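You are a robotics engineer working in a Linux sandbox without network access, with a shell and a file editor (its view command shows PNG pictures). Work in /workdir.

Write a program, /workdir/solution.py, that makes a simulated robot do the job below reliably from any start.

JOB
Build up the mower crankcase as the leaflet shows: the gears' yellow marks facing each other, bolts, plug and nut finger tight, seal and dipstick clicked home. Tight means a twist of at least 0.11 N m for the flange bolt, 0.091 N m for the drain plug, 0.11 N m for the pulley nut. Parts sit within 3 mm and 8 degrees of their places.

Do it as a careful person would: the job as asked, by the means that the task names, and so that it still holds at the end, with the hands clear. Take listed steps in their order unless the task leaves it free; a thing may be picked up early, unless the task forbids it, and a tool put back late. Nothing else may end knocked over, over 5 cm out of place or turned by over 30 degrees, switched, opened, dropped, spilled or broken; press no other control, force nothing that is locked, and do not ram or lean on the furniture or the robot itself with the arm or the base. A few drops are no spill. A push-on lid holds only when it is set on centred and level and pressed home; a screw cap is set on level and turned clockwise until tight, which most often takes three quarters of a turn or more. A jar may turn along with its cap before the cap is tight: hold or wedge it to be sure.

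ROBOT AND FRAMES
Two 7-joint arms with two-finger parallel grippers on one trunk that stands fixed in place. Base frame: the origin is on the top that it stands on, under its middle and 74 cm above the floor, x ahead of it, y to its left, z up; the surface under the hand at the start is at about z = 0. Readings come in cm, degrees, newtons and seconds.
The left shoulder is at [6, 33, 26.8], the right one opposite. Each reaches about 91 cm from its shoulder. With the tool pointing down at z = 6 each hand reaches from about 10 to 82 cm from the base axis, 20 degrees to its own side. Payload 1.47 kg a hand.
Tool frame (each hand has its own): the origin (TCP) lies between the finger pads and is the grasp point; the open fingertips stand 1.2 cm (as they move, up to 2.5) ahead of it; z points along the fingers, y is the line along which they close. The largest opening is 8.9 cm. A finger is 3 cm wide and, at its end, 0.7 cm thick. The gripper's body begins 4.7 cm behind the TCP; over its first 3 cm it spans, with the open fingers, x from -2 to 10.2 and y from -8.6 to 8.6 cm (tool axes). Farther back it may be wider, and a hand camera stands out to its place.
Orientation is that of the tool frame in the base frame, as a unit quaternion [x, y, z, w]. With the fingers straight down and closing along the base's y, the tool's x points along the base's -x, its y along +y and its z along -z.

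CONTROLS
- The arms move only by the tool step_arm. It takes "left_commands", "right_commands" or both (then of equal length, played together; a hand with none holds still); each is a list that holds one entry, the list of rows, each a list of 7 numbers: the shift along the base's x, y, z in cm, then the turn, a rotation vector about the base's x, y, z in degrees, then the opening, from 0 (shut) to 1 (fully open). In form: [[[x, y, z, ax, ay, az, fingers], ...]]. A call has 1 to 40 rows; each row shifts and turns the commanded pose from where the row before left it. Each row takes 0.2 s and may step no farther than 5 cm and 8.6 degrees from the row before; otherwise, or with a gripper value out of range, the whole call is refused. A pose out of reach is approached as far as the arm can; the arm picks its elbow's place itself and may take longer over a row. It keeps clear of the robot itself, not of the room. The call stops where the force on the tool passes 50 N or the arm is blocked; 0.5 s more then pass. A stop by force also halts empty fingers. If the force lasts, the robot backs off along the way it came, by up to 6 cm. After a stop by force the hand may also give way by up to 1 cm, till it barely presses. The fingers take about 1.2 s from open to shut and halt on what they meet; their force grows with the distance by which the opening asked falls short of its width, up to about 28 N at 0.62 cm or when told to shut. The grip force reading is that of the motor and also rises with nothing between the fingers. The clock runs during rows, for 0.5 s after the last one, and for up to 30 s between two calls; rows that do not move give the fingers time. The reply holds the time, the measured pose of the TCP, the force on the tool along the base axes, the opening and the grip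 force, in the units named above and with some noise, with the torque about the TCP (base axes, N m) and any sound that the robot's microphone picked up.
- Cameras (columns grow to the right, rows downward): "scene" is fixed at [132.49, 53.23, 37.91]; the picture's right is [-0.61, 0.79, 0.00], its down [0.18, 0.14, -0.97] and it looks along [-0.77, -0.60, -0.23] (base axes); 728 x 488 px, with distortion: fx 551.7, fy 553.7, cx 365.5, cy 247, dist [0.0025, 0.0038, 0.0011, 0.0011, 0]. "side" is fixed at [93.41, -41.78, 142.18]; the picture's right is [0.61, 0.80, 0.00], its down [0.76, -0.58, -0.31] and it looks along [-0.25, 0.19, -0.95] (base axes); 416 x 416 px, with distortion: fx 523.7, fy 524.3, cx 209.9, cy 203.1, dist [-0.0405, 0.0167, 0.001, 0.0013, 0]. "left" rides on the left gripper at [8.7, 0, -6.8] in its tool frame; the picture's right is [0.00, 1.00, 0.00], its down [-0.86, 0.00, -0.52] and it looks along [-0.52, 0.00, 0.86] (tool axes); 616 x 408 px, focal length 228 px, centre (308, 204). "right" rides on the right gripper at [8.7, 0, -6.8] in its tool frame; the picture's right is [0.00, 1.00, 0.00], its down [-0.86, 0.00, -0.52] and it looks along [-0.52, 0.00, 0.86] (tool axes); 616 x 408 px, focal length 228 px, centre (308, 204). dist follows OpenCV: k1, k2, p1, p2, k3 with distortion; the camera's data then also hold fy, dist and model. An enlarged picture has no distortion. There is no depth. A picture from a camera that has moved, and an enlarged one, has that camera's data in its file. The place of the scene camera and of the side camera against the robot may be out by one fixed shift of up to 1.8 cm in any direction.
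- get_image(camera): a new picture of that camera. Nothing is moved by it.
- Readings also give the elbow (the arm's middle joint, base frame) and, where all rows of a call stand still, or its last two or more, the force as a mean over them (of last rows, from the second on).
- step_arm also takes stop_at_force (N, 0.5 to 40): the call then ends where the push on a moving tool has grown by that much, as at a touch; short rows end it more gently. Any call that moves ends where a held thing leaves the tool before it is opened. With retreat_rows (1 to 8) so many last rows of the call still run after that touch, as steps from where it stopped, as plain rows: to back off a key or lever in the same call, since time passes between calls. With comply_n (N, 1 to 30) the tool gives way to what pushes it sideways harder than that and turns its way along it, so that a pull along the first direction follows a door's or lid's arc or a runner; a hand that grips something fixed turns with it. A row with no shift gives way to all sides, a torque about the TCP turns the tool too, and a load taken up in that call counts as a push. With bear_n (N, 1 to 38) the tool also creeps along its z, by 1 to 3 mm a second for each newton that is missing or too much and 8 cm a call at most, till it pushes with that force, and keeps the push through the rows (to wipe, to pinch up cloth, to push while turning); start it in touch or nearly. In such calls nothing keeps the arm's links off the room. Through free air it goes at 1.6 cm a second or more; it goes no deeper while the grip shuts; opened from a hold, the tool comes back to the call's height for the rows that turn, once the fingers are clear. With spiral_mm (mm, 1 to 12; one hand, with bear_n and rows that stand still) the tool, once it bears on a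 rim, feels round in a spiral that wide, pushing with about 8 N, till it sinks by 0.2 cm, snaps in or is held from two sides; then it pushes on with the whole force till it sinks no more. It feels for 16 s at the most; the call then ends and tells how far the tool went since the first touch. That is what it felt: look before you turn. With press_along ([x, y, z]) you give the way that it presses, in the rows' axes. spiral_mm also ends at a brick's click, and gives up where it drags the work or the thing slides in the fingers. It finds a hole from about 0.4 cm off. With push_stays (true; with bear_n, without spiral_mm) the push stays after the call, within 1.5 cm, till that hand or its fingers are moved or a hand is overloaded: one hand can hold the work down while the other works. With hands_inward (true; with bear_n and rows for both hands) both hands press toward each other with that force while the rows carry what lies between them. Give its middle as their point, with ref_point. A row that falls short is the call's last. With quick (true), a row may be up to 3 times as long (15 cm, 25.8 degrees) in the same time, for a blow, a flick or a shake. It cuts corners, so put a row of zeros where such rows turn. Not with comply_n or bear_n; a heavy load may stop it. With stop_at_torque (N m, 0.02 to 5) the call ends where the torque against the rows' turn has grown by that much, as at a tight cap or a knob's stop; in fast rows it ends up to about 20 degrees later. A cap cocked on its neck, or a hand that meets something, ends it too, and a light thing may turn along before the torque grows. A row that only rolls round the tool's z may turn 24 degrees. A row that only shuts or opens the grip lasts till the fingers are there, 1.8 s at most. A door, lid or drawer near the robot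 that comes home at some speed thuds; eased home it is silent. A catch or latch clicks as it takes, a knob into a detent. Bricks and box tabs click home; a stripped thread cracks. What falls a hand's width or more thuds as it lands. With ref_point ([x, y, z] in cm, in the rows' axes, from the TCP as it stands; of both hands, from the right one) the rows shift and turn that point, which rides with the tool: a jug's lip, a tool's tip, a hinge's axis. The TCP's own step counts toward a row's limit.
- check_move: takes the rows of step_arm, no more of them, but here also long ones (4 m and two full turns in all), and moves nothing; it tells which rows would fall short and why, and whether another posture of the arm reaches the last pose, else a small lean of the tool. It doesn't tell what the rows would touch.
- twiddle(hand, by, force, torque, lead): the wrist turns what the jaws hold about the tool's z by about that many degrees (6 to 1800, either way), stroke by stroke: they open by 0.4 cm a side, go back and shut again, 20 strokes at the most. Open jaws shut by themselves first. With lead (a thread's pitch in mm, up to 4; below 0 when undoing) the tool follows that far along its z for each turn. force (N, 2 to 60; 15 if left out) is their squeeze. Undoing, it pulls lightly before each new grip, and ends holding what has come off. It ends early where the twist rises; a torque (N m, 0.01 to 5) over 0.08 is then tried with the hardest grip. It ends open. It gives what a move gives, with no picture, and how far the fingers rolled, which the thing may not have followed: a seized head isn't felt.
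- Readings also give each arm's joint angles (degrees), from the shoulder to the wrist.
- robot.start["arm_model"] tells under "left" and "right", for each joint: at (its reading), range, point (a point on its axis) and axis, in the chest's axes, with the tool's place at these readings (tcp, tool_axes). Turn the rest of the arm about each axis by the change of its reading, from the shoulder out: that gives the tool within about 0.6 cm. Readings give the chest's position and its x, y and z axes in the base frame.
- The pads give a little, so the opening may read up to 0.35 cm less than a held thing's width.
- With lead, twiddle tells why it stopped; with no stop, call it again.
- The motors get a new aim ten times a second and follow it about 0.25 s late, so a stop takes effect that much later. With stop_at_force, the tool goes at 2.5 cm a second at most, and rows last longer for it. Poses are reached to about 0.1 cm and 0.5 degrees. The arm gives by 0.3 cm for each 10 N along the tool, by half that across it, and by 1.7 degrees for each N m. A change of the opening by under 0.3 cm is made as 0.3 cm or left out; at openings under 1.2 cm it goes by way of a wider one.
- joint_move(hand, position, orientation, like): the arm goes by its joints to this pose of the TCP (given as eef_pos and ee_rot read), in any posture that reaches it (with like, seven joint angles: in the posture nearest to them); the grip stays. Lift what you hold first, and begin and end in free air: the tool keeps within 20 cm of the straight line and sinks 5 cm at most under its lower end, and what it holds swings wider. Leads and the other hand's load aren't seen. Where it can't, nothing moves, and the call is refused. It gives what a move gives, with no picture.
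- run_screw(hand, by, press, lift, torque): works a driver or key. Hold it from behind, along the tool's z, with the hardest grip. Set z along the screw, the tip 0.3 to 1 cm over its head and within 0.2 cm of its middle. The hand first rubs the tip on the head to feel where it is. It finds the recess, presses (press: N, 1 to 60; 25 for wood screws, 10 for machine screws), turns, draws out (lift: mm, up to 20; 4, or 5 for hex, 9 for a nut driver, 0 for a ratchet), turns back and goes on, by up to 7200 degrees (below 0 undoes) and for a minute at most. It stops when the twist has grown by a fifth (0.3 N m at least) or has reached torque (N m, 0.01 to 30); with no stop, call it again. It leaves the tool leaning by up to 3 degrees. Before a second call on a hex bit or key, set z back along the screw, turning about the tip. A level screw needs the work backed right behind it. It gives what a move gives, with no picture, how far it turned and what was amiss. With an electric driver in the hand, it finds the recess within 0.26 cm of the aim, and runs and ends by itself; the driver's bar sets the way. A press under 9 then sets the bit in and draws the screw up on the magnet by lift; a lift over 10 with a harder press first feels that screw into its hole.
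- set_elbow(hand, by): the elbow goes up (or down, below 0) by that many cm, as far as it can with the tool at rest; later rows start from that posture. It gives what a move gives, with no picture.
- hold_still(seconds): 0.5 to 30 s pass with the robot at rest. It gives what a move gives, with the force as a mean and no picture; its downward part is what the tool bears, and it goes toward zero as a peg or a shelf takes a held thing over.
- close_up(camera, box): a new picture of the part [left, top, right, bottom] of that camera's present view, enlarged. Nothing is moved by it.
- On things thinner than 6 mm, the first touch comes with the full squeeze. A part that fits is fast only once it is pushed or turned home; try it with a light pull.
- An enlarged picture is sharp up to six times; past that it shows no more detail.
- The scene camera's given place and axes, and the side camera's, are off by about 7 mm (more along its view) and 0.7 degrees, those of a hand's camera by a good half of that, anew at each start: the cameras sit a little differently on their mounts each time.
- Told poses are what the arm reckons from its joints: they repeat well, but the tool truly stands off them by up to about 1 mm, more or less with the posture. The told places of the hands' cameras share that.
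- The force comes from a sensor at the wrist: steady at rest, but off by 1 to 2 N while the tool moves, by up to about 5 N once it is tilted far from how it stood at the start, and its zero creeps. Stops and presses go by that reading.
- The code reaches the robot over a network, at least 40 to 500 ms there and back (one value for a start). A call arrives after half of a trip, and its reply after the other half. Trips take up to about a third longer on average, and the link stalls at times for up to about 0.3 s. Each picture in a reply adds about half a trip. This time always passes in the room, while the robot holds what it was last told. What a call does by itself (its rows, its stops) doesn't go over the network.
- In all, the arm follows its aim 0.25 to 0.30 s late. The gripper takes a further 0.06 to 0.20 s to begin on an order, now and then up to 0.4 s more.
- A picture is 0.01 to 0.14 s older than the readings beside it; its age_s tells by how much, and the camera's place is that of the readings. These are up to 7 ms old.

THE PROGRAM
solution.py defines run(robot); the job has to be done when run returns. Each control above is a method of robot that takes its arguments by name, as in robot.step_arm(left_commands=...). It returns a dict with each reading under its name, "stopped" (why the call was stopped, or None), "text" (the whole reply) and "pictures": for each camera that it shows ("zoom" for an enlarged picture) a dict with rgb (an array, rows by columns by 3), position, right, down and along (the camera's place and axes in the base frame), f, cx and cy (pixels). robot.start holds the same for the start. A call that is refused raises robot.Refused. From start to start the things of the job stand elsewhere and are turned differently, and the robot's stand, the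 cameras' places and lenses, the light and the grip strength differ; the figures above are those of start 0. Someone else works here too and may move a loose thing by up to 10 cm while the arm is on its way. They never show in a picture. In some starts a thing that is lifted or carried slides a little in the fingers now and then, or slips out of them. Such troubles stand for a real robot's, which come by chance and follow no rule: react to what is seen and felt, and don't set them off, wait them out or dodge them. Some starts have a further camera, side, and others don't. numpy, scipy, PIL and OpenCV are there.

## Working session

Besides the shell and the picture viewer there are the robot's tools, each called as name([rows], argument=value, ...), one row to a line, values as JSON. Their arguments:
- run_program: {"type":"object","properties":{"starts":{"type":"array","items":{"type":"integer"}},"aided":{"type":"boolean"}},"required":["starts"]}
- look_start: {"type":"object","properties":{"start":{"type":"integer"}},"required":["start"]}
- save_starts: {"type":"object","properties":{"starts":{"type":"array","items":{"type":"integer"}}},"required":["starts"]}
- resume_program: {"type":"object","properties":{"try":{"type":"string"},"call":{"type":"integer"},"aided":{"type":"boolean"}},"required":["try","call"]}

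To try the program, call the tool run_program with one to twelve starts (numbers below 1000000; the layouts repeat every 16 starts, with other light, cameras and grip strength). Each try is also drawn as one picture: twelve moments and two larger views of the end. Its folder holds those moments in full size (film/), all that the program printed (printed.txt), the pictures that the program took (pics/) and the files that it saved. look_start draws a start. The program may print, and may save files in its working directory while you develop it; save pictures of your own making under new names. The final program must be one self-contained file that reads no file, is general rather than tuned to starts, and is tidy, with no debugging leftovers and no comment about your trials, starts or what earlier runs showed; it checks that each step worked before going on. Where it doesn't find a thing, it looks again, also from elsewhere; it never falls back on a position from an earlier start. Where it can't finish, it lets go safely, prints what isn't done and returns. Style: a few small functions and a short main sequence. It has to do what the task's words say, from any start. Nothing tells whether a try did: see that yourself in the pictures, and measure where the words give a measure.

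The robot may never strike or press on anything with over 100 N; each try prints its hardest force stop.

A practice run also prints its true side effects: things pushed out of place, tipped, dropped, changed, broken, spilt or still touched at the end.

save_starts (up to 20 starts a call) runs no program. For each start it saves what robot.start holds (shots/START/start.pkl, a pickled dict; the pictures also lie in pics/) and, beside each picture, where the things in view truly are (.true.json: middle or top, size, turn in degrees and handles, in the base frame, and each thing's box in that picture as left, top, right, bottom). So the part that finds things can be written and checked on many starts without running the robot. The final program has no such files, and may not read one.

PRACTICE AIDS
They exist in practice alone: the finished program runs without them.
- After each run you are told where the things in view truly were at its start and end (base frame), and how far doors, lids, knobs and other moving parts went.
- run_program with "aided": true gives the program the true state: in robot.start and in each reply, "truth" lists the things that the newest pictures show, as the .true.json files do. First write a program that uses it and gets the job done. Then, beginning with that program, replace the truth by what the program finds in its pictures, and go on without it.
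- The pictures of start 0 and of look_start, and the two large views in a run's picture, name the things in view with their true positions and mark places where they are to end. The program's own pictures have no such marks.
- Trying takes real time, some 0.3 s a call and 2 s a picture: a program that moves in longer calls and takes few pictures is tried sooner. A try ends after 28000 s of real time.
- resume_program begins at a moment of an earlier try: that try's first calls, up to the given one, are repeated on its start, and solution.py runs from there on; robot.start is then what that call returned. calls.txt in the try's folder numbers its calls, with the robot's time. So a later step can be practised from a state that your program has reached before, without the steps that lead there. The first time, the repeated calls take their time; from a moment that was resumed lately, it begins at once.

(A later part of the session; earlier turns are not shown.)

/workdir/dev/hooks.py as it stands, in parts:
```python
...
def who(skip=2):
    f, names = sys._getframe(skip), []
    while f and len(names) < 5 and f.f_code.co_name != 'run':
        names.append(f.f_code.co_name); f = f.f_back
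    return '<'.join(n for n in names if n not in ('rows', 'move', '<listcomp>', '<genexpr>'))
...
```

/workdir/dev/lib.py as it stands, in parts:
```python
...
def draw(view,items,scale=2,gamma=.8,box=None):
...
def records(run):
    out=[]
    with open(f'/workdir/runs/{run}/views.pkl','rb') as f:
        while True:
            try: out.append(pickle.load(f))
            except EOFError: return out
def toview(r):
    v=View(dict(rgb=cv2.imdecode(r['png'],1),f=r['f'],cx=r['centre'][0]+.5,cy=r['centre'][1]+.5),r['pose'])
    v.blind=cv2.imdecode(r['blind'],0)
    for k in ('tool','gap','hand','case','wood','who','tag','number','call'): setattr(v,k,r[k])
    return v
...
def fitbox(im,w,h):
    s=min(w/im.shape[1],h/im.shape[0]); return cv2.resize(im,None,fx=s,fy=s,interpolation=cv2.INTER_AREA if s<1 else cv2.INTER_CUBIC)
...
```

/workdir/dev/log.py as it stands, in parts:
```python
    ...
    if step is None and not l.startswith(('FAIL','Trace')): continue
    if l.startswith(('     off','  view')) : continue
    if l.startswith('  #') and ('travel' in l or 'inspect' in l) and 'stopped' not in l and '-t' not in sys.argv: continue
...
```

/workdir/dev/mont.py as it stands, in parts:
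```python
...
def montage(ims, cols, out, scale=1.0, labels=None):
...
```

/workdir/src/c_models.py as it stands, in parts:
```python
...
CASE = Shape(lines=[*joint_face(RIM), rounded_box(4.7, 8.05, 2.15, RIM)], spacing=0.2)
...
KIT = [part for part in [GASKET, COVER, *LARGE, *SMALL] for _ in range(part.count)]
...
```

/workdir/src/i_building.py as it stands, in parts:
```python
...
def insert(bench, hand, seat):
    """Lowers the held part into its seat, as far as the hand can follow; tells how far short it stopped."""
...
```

```bash
cd /workdir; python3 - <<'EOF'
s=open('dev/log.py').read()
s=s.replace("    if l.startswith(('     off','  view')) : continue","    if l.startswith(('  view','    ','  File','During','Traceback')) and not (l.startswith('     off') and '-o' in sys.argv) or not l: continue")
open('dev/log.py','w').write(s)
EOF
python3 dev/log.py 010_start10 8 -v -o -t; python3 dev/log.py 010_start10 6 7 9 10 11; cat runs/010_start10/printed.txt; cat > dev/views.py <<'EOF'
import sys; sys.path.insert(0,'/workdir/dev')
from lib import *
# views.py cols width RUN:n,n,.. ...  (n with trailing '-' = no overlay)
PARTS={p.name:p.shape for p in KIT}; PARTS['case']=CASE
cols,w=int(sys.argv[1]),int(sys.argv[2]); ims=[]; labels=[]
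for a in sys.argv[3:]:
    run,ns=a.split(':'); R=records(run)
    for n in ns.split(','):
        k=int(n.rstrip('-')); v=toview([r for r in R if r['kind']=='view' and r['number']==k][0])
        F=[r for r in R if r['kind']=='fit' and k in r['views']]
        items=[] if n.endswith('-') or not F else [(lambda f:(PARTS[f['name']],f['pose']))(max(F,key=lambda f:f['score']))]
        ims.append(fitbox(draw(v,items,2 if w>700 else 1),w,w)); labels.append(f'{run.split("start")[1]}:{k} {v.who.split("<")[0]}')
montage(ims,cols,'/tmp/m.png',labels=labels)
EOF
python3 dev/views.py 3 600 010_start1:34-,35-,36-,38-,30,31,55,56,49
```

```text
STEP 8 gasket
 #120 t=242 r joint_move swing<travel p=[37.46 -24.35 23.09] f=[-0.2 -0.2 -0.1] g=5.99 
 #121 t=244 r [2] go<go p=[37.5 -24.3 23.11] f=[-0.2 -0.2 0.] g=5.99 
 off [-0.05 0.03 0. 0.18 0.04 -0.11]
 #123 t=246 r [2] go<go p=[41.44 -17.63 24.49] f=[-0.2 0.1 -0.1] g=5.99 
 #124 t=248 r [2] go<go p=[41.46 -17.5 24.49] f=[-0.3 0.2 -0.3] g=5.99 
 off [-0.03 0.01 -0. 0.21 -0.14 -0.1]
 inspect gasket [41.49 -17.51 1.93 0.03 -74.03 0.02] -> ('gasket', ([41.5 , -17.43, 1.96, 0.16, -40.17, 0.03]), (0.72))
 pick gasket right tool [36.44 -16.04 4.19 179.84 139.83 90.03] in part [-5.06 1.4 2.22 180. -90. 90.] width 0.72 opening 2.12 cost 0.00 j [29. -0. 0. 154. 0. 26. -61.]
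 #126 t=251 r [1] grip<pick p=[41.46 -17.51 24.49] f=[-0.2 0.1 -0.3] g=2.13 
 #127 t=253 r joint_move swing<travel p=[36.49 -16.04 7.66] f=[-0.4 0.3 -0.2] g=2.13 
 #128 t=254 r [2] go<go p=[36.44 -16.02 7.7] f=[-0.3 0.4 -0.1] g=2.13 
 off [-0.01 0.03 0.01 -0.02 -0.04 0.05]
 #130 t=257 r [9]  feel<approach p=[36.46 -16.12 4.13] f=[-0.3 0.1 0.1] g=2.13 
 #131 t=258 r [1] grip<close_on p=[36.47 -16.12 4.15] f=[-0.3 0.1 0.1] g=0.67 
 #132 t=260 r [6] go<go p=[36.44 -16.09 8.19] f=[-0.1 0.1 -0.4] g=0.67 
 off [0.01 -0.02 -0. 0. 0.14 -0.03]
 #134 t=262 r [3] go<go p=[36.37 -16.13 16.2] f=[-0.3 0. -0.2] g=0.67 
 #135 t=265 r joint_move swing<travel p=[44.45 11.37 20.18] f=[-0.1 0.1 -0.4] g=0.67 
 #136 t=266 r [2] go<go p=[44.45 11.37 20.18] f=[-0.2 0. -0.3] g=0.67 
 off [0.03 -0.01 -0.01 0.19 -0.04 -0.]
 #139 t=271 r [17]  feel<insert p=[44.45 11.36 13.31] f=[0.3 0.7 0.3] g=0.67 
 #140 t=274 r [8]  feel<insert p=[44.47 11.33 12.22] f=[0.7 2.6 1.3] g=0.73 
 SHORT 0.14 part at [49.5 9.99 10.03 0.11 -2.3 0.15]
 #141 t=275 r [1] grip<release p=[44.45 11.26 12.16] f=[-0.4 0.2 -0.1] g=1.4 
 #142 t=278 r [7] go<go p=[44.45 11.39 20.24] f=[-0.5 0.1 0.] g=1.4 
 off [0.02 0. 0.03 0. 0.11 -0.]
 #143 t=280 r [1] grip<one p=[44.46 11.4 20.23] f=[-0.5 0. 0.] g=5.96 
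 SEATED gasket [-0.01 0.06 10.35 6.19 -166.88 0.59] [0. 0. 9.48] 0.79
STEP 6 dowel
 inspect bolt? [51.76 20.99 0. 0. 0. 0.] -> None
 inspect bolt? [64.33 1.32 0. 0. 0. 0.] -> ('dowel', ([64.34, 1.4 , 1.2 , 1.53, -103.1 , 0.09]), (0.52))
 pick dowel right tool [64.31 1.3 5.19 178.47 76.9 15.08] in part [0. 0. 3.99 180. -165. 15.] width 1.00 opening 2.40 cost 0.00 j [30. 52. 0. 69. 1. 58. 14.]
 #84 t=168 r [9]  feel<insert p=[43.46 6.01 12.9] f=[1.3 1.5 -2.] g=1.01 row 9 (right): TOUCH
 SHORT 0.46 part at [43.41 6.07 8.76 0.54 -136.88 30.37]
 #86 t=177 r [3] {'bear_n': 8, 'spiral_mm': 3, } search<one p=[43.55 6.08 12.66] f=[-0.4 -1.1 -0.4] g=1.01 the right tool went since the first touch: [0.03, 0.05, -0.23] row 3 (right): it sank and bears again, or is held from two sides; the commanded pose is n
 SEARCHED 0.21
 SEATED dowel [-6.08 -3.98 8.52 1.87 32.62 30.] [-6.05 -4. 8.3] 0.66
STEP 7 dowel
 inspect bolt? [66.17 -6.1 0. 0. 0. 0.] -> ('dowel', ([66.11, -6.05, 0.03, 0.82, 119.96, 0.04]), (0.72))
 pick dowel right tool [66.08 -6. 4.02 179.18 -60.04 15.04] in part [0. 0. 3.99 180. -165. 15.] width 1.00 opening 2.40 cost 0.00 j [24. 49. 0. 75. -1. 55. 10.]
 #112 t=215 r [9]  feel<insert p=[55.54 14.13 13.17] f=[1.2 1.4 -1.8] g=1.01 row 7 (right): TOUCH
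 SHORT 0.92 part at [55.57 14.13 9.22 0.29 171.79 30.31]
 #114 t=233 r [3] {'bear_n': 8, 'spiral_mm': 3, } search<one p=[55.63 14.25 12.68] f=[0.6 1.9 7.9] g=0.95 the right tool went since the first touch: [0.1, 0.12, -0.5]
 SEARCHED 0.42
 #115 t=234 r [4]  feel<one p=[55.63 14.25 12.67] f=[-0.8 0.3 -0.3] g=0.95 row 4 (right): TOUCH
 again 0.4087186283156825
 SEATED dowel [6.09 3.96 8.83 5.06 57.27 29.91] [6.05 4. 8.3] 0.63
STEP 9 cover
 inspect cover [41.53 37.28 1.03 0.39 73.16 -0.08] -> ('cover', ([41.53, 37.32, 1.04, 0.3 , -23.67, -0.02]), (0.78))
 pick cover left tool [41.55 35.47 5.38 179.7 156.33 -0.02] in part [0. -1.85 4.34 180. 180. -0.] width 4.40 opening 5.80 cost 0.00 j [-4. -1. 0. 152. -0. 29. -4.]
 #167 t=318 l [15]  feel<insert p=[49.46 8.2 14.9] f=[0.6 -0.2 -4.9] g=4.4 row 12 (left): TOUCH
 SHORT 0.94 part at [49.5 10.05 10.63 0.48 -126.66 -0.08]
 #169 t=324 l [3] {'bear_n': 8, 'spiral_mm': 3, } search<one p=[49.69 8.24 13.98] f=[0.2 -0.3 -2.6] g=4.4 the left tool went since the first touch: [0.2, 0.05, -0.91] row 3 (left): it sank and bears again, or is held from two sides; the commanded pose is now t
 SEARCHED 0.02
 SEATED cover [0.1 0.05 9.71 0.38 -8.33 -0.12] [0. 0. 9.68] 0.75
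STEP 10 bolt
 inspect bolt? [64.31 30.66 0. 0. 0. 0.] -> ('nut', ([64.4 , 30.75, 1.09, 1.46, -160.12, 49.79]), (0.6))
 inspect bolt? [41.97 16.32 0. 0. 0. 0.] -> None
 inspect bolt? [63.69 7.7 0. 0. 0. 0.] -> ('bolt', ([61.55, 8.57, 1.39, 78.63, -21.43, 38.87]), (0.52))
 pick bolt left tool [64.33 7.48 4.49 180. 50.2 -111.43] in part [-2.32 0.8 3.54 101.37 -19.06 -109.06] width 1.27 opening 2.67 cost 0.63 j [24. 44. 0. 83. -0. 52. -88.]
 inspect bolt? [45.02 28.1 1.42 79.03 179.99 -119.28] -> ('bolt', ([44.97, 28.04, 1.32, 77.56, 179.63, -122.72]), (0.45))
 pick bolt left tool [43.16 28.05 3.89 180. -177.71 -0.37] in part [-2.01 0.68 2.32 102.44 -18.78 161.22] width 1.80 opening 3.20 cost 0.38 j [8. 4. 0. 149. -0. 27. 7.]
 inspect bolt? [46.17 28.02 1.38 77.6 -179.88 -122.09] -> ('bolt', ([46.24, 28.01, 1.33, 78.02, -179.86, -120.7]), (0.42))
 pick bolt left tool [44.43 28.01 3.87 180. -179.05 0.14] in part [-2. 0.69 2.3 101.98 -19.16 160.84] width 1.80 opening 3.20 cost 0.38 j [7. 6. 0. 146. -0. 27. 8.]
FAIL Traceback (most recent call last):
AttributeError: 'NoneType' object has no attribute 'load'
STEP 11 bolt
 inspect bolt? [46.21 28.03 1.38 78.15 179.94 -120.48] -> ('bolt', ([46.25, 28.02, 1.33, 78.03, -179.93, -120.99]), (0.43))
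 pick bolt left tool [45.64 28.02 3.62 177.03 -179.93 0.07] in part [-2. 0.69 1.07 99. -19.01 160.99] width 0.76 opening 2.16 cost 0.52 j [7. 10. 0. 141. 1. 32. 7.]
 #260 t=495 l [5] go<go p=[49.63 -16.99 9.1] f=[-0.3 -0.6 -0.3] g=0.0 heard: thud row 5 (left): the held thing left the tool; the commanded pose is now the measured one
FAIL the left arm stopped: row 5 (left): the held thing left the tool; the commanded pose is now the measured one
bolt 'NoneType' object has no attribute 'load'
bolt the left arm stopped: stopped in row 5 (left hand): the held thing left the tool
```

View /tmp/m.png

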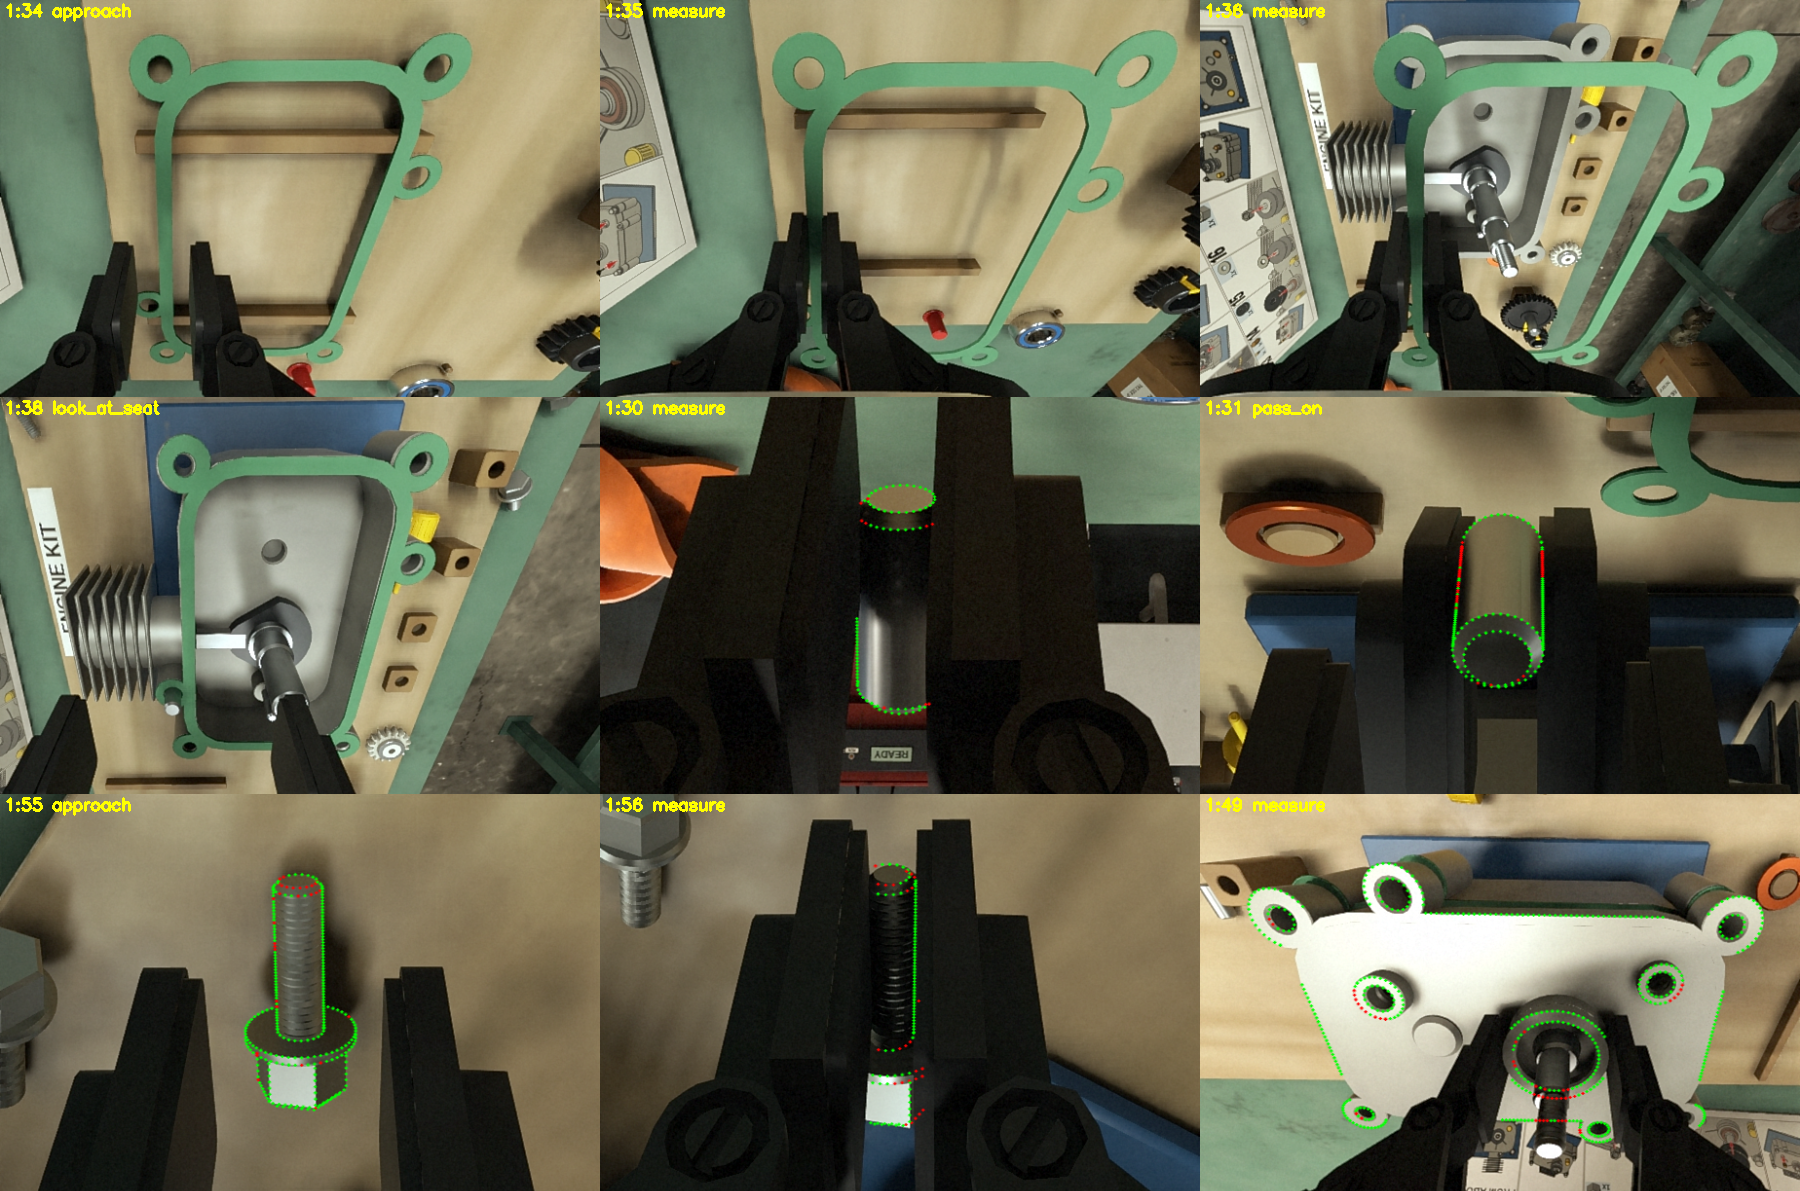

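```bash
cd /workdir; python3 dev/log.py 010_start1 8 -v | cut -c1-150; python3 dev/log.py 010_start2 -f -w200 | grep -v 'inspect bolt?'; printf 'def run(robot):\n    robot.hold_still(seconds=1)\n' > solution.py
```

```text
STEP 8 gasket
 inspect gasket [41.49 -17.48 1.95 0.22 148.73 0.01] -> ('gasket', ([41.48, -17.48, 1.96, 0.22, 95.02, 0.07]), (0.76))
 pick gasket right tool [36.41 -16.08 4.17 179.78 -84.98 90.07] in part [-5.06 1.4 2.22 180. -90. 90.] width 0.72 opening 2.12 cost 0.00 j [29. -0. 0.
 #132 t=261 r [1] grip<pick p=[41.49 -17.52 24.53] f=[0.1 0.1 -0.2] g=2.12 
 #136 t=267 r [9]  feel<approach p=[36.34 -16.09 4.12] f=[0.2 0. -0.2] g=2.12 
 #137 t=269 r [1] grip<close_on p=[36.3 -16.16 4.18] f=[0.2 0.1 -0.1] g=0.67 
 #138 t=271 r [7] go<go p=[36.34 -16.14 8.23] f=[0. -0.1 -0.2] g=0.67 
 #145 t=281 r [17]  feel<insert p=[44.47 11.33 13.25] f=[0.1 0.1 -0.4] g=0.67 
 #146 t=283 r [7]  feel<insert p=[44.44 11.37 12.1] f=[0. 0. -0.1] g=0.67 
 SHORT 0.03 part at [49.43 9.96 9.93 0.26 -37.81 -0.34]
 #147 t=284 r [1] grip<release p=[44.47 11.37 12.18] f=[-0.2 -0.1 -0.2] g=1.41 
 #148 t=287 r [7] go<go p=[44.46 11.43 20.39] f=[-0.1 -0.1 -0.2] g=1.41 
 #149 t=288 r [1] grip<one p=[44.46 11.43 20.37] f=[0. 0.1 -0.3] g=6.01 
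 SEATED gasket [0.01 0.01 9.52 0.36 -107.19 -0.42] [0. 0. 9.48] 0.8
STEP 9 cover
 inspect cover [41.61 32.32 1.03 0.08 56.44 -0.11] -> ('cover', ([41.61, 32.3 , 1.06, 0.16, -91.39, -0.1]), (0.8))
 pick cover left tool [41.61 30.44 5.4 179.84 88.61 -0.1] in part [0. -1.85 4.34 180. 180. -0.] width 4.40 opening 5.80 cost 0.00 j [4. -1. 0. 152. -0. 29. 4.]
 fit cover v18 approach s=0.16 d=[-0.5 -0.01 0.03 0.29 0.23 -1.32] -> [41.11 32.29 1.09 0.5 -63.61 -1.42]
FAIL the cover is not where it was seen
STEP 14 seal
 inspect seal [64.13 36.88 1.27 2.58 -162.97 -0.] -> ('seal', ([64.09, 36.82, 1.06, 0.37, -69.87, 0.51]), (0.78))
 pick seal left tool [64.1 36.8 3.91 179.63 110.13 0.51] in part [0. 0. 2.85 180. 180. -0.] width 3.20 opening 4.60 cost 0.00 j [-4. 35. 0. 100. -1. 44. -3.]
 fit seal v21 approach s=0.74 d=[0.03 -0.01 -0.01 -0.33 -0.2 0.04] -> [64.12 36.81 1.05 0.07 -163.47 0.54]
FAIL the fingers closed to 2.36 cm on the seal
STEP 15 dipstick
 inspect dipstick [51.11 19.88 0.27 3.12 -48.04 0.09] -> None
 inspect dipstick [45.71 20.48 1.82 91.95 -7.64 172.72] -> ('dipstick', ([45.73, 20.45, 1.73, 86.77, -6.33, -5.9]), (0.65))
 pick dipstick right tool [47.36 20.27 3.57 180. -11.11 173.67] in part [-1.74 0. 1.74 93.23 -0.02 179.98] width 0.40 opening 1.80 cost 0.34 j [52. 54. 0. 69. -0. 58. -122.]
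 fit dipstick v34 approach s=0.75 d=[0.1 0.05 -0. 0.17 1.66 0.32] -> [45.84 20.5 1.73 88.43 -6.01 -5.3]
 fit dipstick v35 measure s=0.63 d=[-0.03 -0.04 -0.13 -0.47 1.02 3.04] -> [45.85 20.5 5.85 89.46 -9.06 25.32]
 REFUSED joint_move joint_move was refused: it found no way there; nothing moved
FAIL joint_move was refused: it found no way there; nothing moved
STEP 16 drain plug
 inspect drain plug [62.17 44.77 1.08 1.28 -97.17 109.63] -> ('drain plug', ([62.11, 44.71, 1.01, 0.14, 174.39, 50.3]), (0.74))
 pick drain plug left tool [62.11 44.71 4.76 179.86 -5.61 -9.7] in part [0. 0. 3.75 180. 120. -60.] width 1.60 opening 3.00 cost 0.00 j [-12. 33. 0. 103. 0. 44. -22.]
 fit drain plug v38 approach s=0.72 d=[-0. -0. -0.01 0.14 -0.14 -0.41] -> [62.11 44.71 0.99 0.3 -156.04 49.89]
 fit drain plug v39 measure s=0.63 d=[-0.02 0.02 0.01 -0. 0.12 0.11] -> [62.1 44.69 4.99 0.4 -165.8 49.78]
 fit drain plug v40 measure s=0.57 d=[0. -0.01 0. 0.22 0.05 0.12] -> [51.74 10.04 12.91 0.24 -168.69 29.92]
 fit case v41 sight s=0.79 d=[-0.02 -0.03 0.01 0. 0. -0.13] -> [49.49 4.88 0.01 0. 0. -0.28]
 SHORT 0.04 part at [51.7 10.07 11.13 0.4 -18.65 29.92]
 #159 t=341 l twiddle {'by': 1080, 'force': 15, 'torque': 0.16, 'lead': 1.25} one p=[51.77 10.19 14.52] f=[-0.3 -0.1 0.2] g=0.0 fingers rolled: 160.0 strokes: 2 stopped: the grip shut on nothing
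 TEXT time_s: 340.8 left_eef_pos: [51.77, 10.19, 14.52] left_ee_rot: [0.996, -0.092, -0.004, 0.007] left_ft_force: [-0.3, -0.1, 0.2] left_mean force: [-0.2, -0.02, 0.16] left_ft_torque: [0.02, -0.04, 
 fit drain plug v42 look_at_seat s=0.17 d=[0.01 0.03 -0.23 -1.32 0.7 -0.29] -> [51.74 10.09 10.9 1.5 61.92 29.55]
 SEATED drain plug [2.21 5.18 10.9 1.5 62.07 29.7] [2.2 5.15 11.13] 0.17
STEP 17 pulley
 inspect pulley [55.24 26.05 1.02 0.51 85.63 -48.01] -> ('pulley', ([55.18, 26.01, 1.05, 0.34, -140.73, 121.82]), (0.73))
 pick pulley left tool [55.17 26. 3.39 179.66 39.27 91.82] in part [0. 0. 2.35 180. 150. -30.] width 5.40 opening 6.80 cost 0.00 j [8. 23. 0. 123. -0. 34. 100.]
 fit pulley v45 approach s=0.75 d=[0. 0.02 -0.04 -0.49 0.29 -0.] -> [55.19 26.03 1.01 0.28 83.59 121.81]
 fit pulley v46 measure s=0.82 d=[-0.02 -0. -0.02 0.09 0.03 -0.02] -> [55.13 26.03 4.99 0.27 63.97 121.83]
 fit pulley v47 measure s=0.73 d=[-0. 0.01 0.01 -0.07 0.07 0.08] -> [49.55 3.08 18.04 0.1 139.81 -0.16]
 fit case v48 sight s=0.79 d=[0.02 0.01 0.03 0. 0. 0.03] -> [49.54 4.93 0.03 0. 0. -0.12]
 #183 t=383 l [13]  feel<insert p=[49.57 3.2 17.72] f=[0.1 -0.2 -1.6] g=5.36 row 6 (left): TOUCH
 SHORT 1.79 part at [49.54 3.17 15.32 0.05 41.53 -0.16]
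 fit pulley v49 measure s=0.71 d=[-0. 0. 0. -0.04 -0.02 0.01] -> [49.54 3.16 15.32 0.1 38.66 -0.16]
 #185 t=389 l [3] {'bear_n': 8, 'spiral_mm': 3, } search<one p=[49.37 3.24 17.74] f=[0.6 -0.4 -1.2] g=5.36 the left tool went since the first touch: [-0.24, 0.08, -0.01] row 3 (left): it sank and bear
 SEARCHED 1.81
 #186 t=391 l [11]  feel<one p=[49.41 3.23 17.7] f=[0.5 -0.3 -1.6] g=5.36 row 4 (left): TOUCH
 again 1.7732988409184816
 fit pulley v50 look_at_seat s=0.38 d=[0.02 -0. -0.11 -3.93 -2.54 0.09] -> [49.53 3.07 13.39 4.68 122.93 0.02]
 SEATED pulley [-0.05 -1.73 15.27 3.59 120.42 -0.01] [0. -1.85 13.5] 0.75
STEP 18 pulley washer
 inspect pulley washer [54.64 37.98 1.39 1.01 4.56 0.01] -> ('pulley washer', ([54.56, 37.93, 1.86, 1.74, -139.01, -0.04]), (0.78))
 pick pulley washer left tool [54.56 37.93 3.57 180. -155.13 25.99] in part [0.04 0.03 1.71 178.26 -138.99 26.01] width 2.96 opening 4.36 cost 1.03 j [-6. 21. 0. 124. -0. 34. 20.]
 fit pulley washer v53 approach s=0.79 d=[-0.02 -0.01 0. -0.48 0.47 -0.03] -> [54.54 37.92 1.86 1.07 -141.86 -0.06]
 #206 t=433 l [10]  feel<lay_down p=[39.5 22.96 3.56] f=[-0.3 0.1 0.8] g=2.95 row 10 (left): TOUCH
 inspect pulley washer [39.5 22.99 1.75 2.08 -155.63 -25.84] -> ('pulley washer', ([39.52, 22.97, 0.92, 0.98, -167.86, -25.74]), (0.75))
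FAIL the fingers have no room at the pulley washer
STEP 19 nut
FAIL no hand gets near the bolt
```

resume_program(try="010_start10", call=130)

```text
start 10: the program ran to its end; ended at 259 s after 1 calls; force stops 0; side effects: none; picture: runs/011_start10/film.png
truly, at the start (base frame, cm): crank gear middle [63.4, -26.3, 1.9], turned 77.0 degrees; camshaft middle [59.0, -15.0, 4.2], turned 90.0 degrees; governor gear middle [62.0, -6.5, 1.7], turned 90.0 degrees; governor spool middle [59.3, -21.3, 1.9], turned 168.0 degrees; thrust washer middle [54.5, -6.5, 2.0], turned 90.0 degrees; crank bearing middle [54.0, -23.5, 1.6], turned 90.0 degrees; dowel pin middle [64.2, 1.2, 2.2], turned 80.0 degrees; dowel pin middle [66.1, -6.1, 1.2], turned -167.0 degrees; case gasket middle [41.5, -17.5, 2.1], turned 90.0 degrees; sump cover middle [41.5, 37.4, 2.6], turned 90.0 degrees; drive pulley middle [64.7, 46.3, 2.0], turned -103.0 degrees; pulley washer middle [54.5, 43.0, 2.1], turned 90.0 degrees; flange bolt middle [47.7, 24.0, 1.7], turned 23.0 degrees; flange bolt middle [63.2, 7.9, 1.7], turned 113.0 degrees; flange bolt middle [58.9, 27.3, 1.7], turned 29.0 degrees; flange bolt middle [66.7, 26.3, 0.7], turned 12.0 degrees
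truly, at the end (base frame, cm): crank gear middle [63.4, -26.3, 1.9], turned 77.0 degrees; camshaft middle [59.0, -15.0, 4.2], turned 90.0 degrees; governor gear middle [62.0, -6.5, 1.7], turned 90.0 degrees; governor spool middle [59.3, -21.3, 1.9], turned 168.0 degrees; thrust washer middle [54.5, -6.5, 2.0], turned 90.0 degrees; crank bearing middle [54.0, -23.5, 1.6], turned 90.0 degrees; dowel pin middle [43.5, 6.0, 9.7], turned 109.0 degrees; dowel pin middle [55.6, 14.1, 10.0], turned -146.0 degrees; case gasket middle [41.5, -17.5, 2.1], turned 90.0 degrees; sump cover middle [41.5, 37.4, 2.6], turned 90.0 degrees; drive pulley middle [64.7, 46.3, 2.0], turned -103.0 degrees; pulley washer middle [54.5, 43.0, 2.1], turned 90.0 degrees; flange bolt middle [47.7, 24.0, 1.7], turned 23.0 degrees; flange bolt middle [63.2, 7.9, 1.7], turned 113.0 degrees; flange bolt middle [58.9, 27.3, 1.7], turned 29.0 degrees; flange bolt middle [66.7, 26.3, 0.7], turned 12.0 degrees
```

```bash
cd /workdir
cat > solution.py <<'EOF'
def run(robot):
    def g(gap):
        r = robot.step_arm(right_commands=[[[0,0,0,0,0,0,gap/8.88]]])
        print(gap, r['right_finger_gap'], r['right_gripper_force'], [l for l in r['text'].split('\n') if 'heard' in l])
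    g(0); robot.hold_still(seconds=2); g(2)
EOF
```

```text
(no output)
```

resume_program(try="010_start10", call=130)

```text
start 10: the program ran to its end; ended at 263 s after 3 calls; force stops 0; side effects: en gasket broken; picture: runs/012_start10/film.png
truly, at the start (base frame, cm): crank gear middle [63.4, -26.3, 1.9], turned 77.0 degrees; camshaft middle [59.0, -15.0, 4.2], turned 90.0 degrees; governor gear middle [62.0, -6.5, 1.7], turned 90.0 degrees; governor spool middle [59.3, -21.3, 1.9], turned 168.0 degrees; thrust washer middle [54.5, -6.5, 2.0], turned 90.0 degrees; crank bearing middle [54.0, -23.5, 1.6], turned 90.0 degrees; dowel pin middle [64.2, 1.2, 2.2], turned 80.0 degrees; dowel pin middle [66.1, -6.1, 1.2], turned -167.0 degrees; case gasket middle [41.5, -17.5, 2.1], turned 90.0 degrees; sump cover middle [41.5, 37.4, 2.6], turned 90.0 degrees; drive pulley middle [64.7, 46.3, 2.0], turned -103.0 degrees; pulley washer middle [54.5, 43.0, 2.1], turned 90.0 degrees; flange bolt middle [47.7, 24.0, 1.7], turned 23.0 degrees; flange bolt middle [63.2, 7.9, 1.7], turned 113.0 degrees; flange bolt middle [58.9, 27.3, 1.7], turned 29.0 degrees; flange bolt middle [66.7, 26.3, 0.7], turned 12.0 degrees
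truly, at the end (base frame, cm): crank gear middle [63.4, -26.3, 1.9], turned 77.0 degrees; camshaft middle [59.0, -15.0, 4.2], turned 90.0 degrees; governor gear middle [62.0, -6.5, 1.7], turned 90.0 degrees; governor spool middle [59.3, -21.3, 1.9], turned 168.0 degrees; thrust washer middle [54.5, -6.5, 2.0], turned 90.0 degrees; crank bearing middle [54.0, -23.5, 1.6], turned 90.0 degrees; dowel pin middle [43.5, 6.0, 9.7], turned 109.0 degrees; dowel pin middle [55.6, 14.1, 10.0], turned -146.0 degrees; case gasket middle [41.5, -17.5, 2.1], turned 90.0 degrees; sump cover middle [41.5, 37.4, 2.6], turned 90.0 degrees; drive pulley middle [64.7, 46.3, 2.0], turned -103.0 degrees; pulley washer middle [54.5, 43.0, 2.1], turned 90.0 degrees; flange bolt middle [47.7, 24.0, 1.7], turned 23.0 degrees; flange bolt middle [63.2, 7.9, 1.7], turned 113.0 degrees; flange bolt middle [58.9, 27.3, 1.7], turned 29.0 degrees; flange bolt middle [66.7, 26.3, 0.7], turned 12.0 degrees
0 0.67 27.9 []
2 1.99 0.0 []
```

```bash
cd /workdir && wc -l src/*.py dev/*.py && ls
```

```text
   74 src/a_geometry.py
  216 src/b_vision.py
  136 src/c_models.py
  203 src/d_search.py
  251 src/e_hand.py
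  120 src/f_bench.py
   96 src/g_grasps.py
  143 src/h_handling.py
   67 src/i_building.py
    6 dev/build.py
   63 dev/core0.py
   28 dev/e1.py
   16 dev/e2.py
   15 dev/e3.py
   34 dev/e4.py
   36 dev/e5.py
   13 dev/e6.py
   52 dev/e7.py
    2 dev/fp.py
   61 dev/hooks.py
   91 dev/lib.py
   18 dev/log.py
   16 dev/mont.py
   36 dev/t_insp.py
   44 dev/t_inv.py
   19 dev/t_plan.py
   21 dev/util.py
   13 dev/views.py
 1890 total
data
dev
pics
runs
shots
solution.py
src
start0
tmp
```

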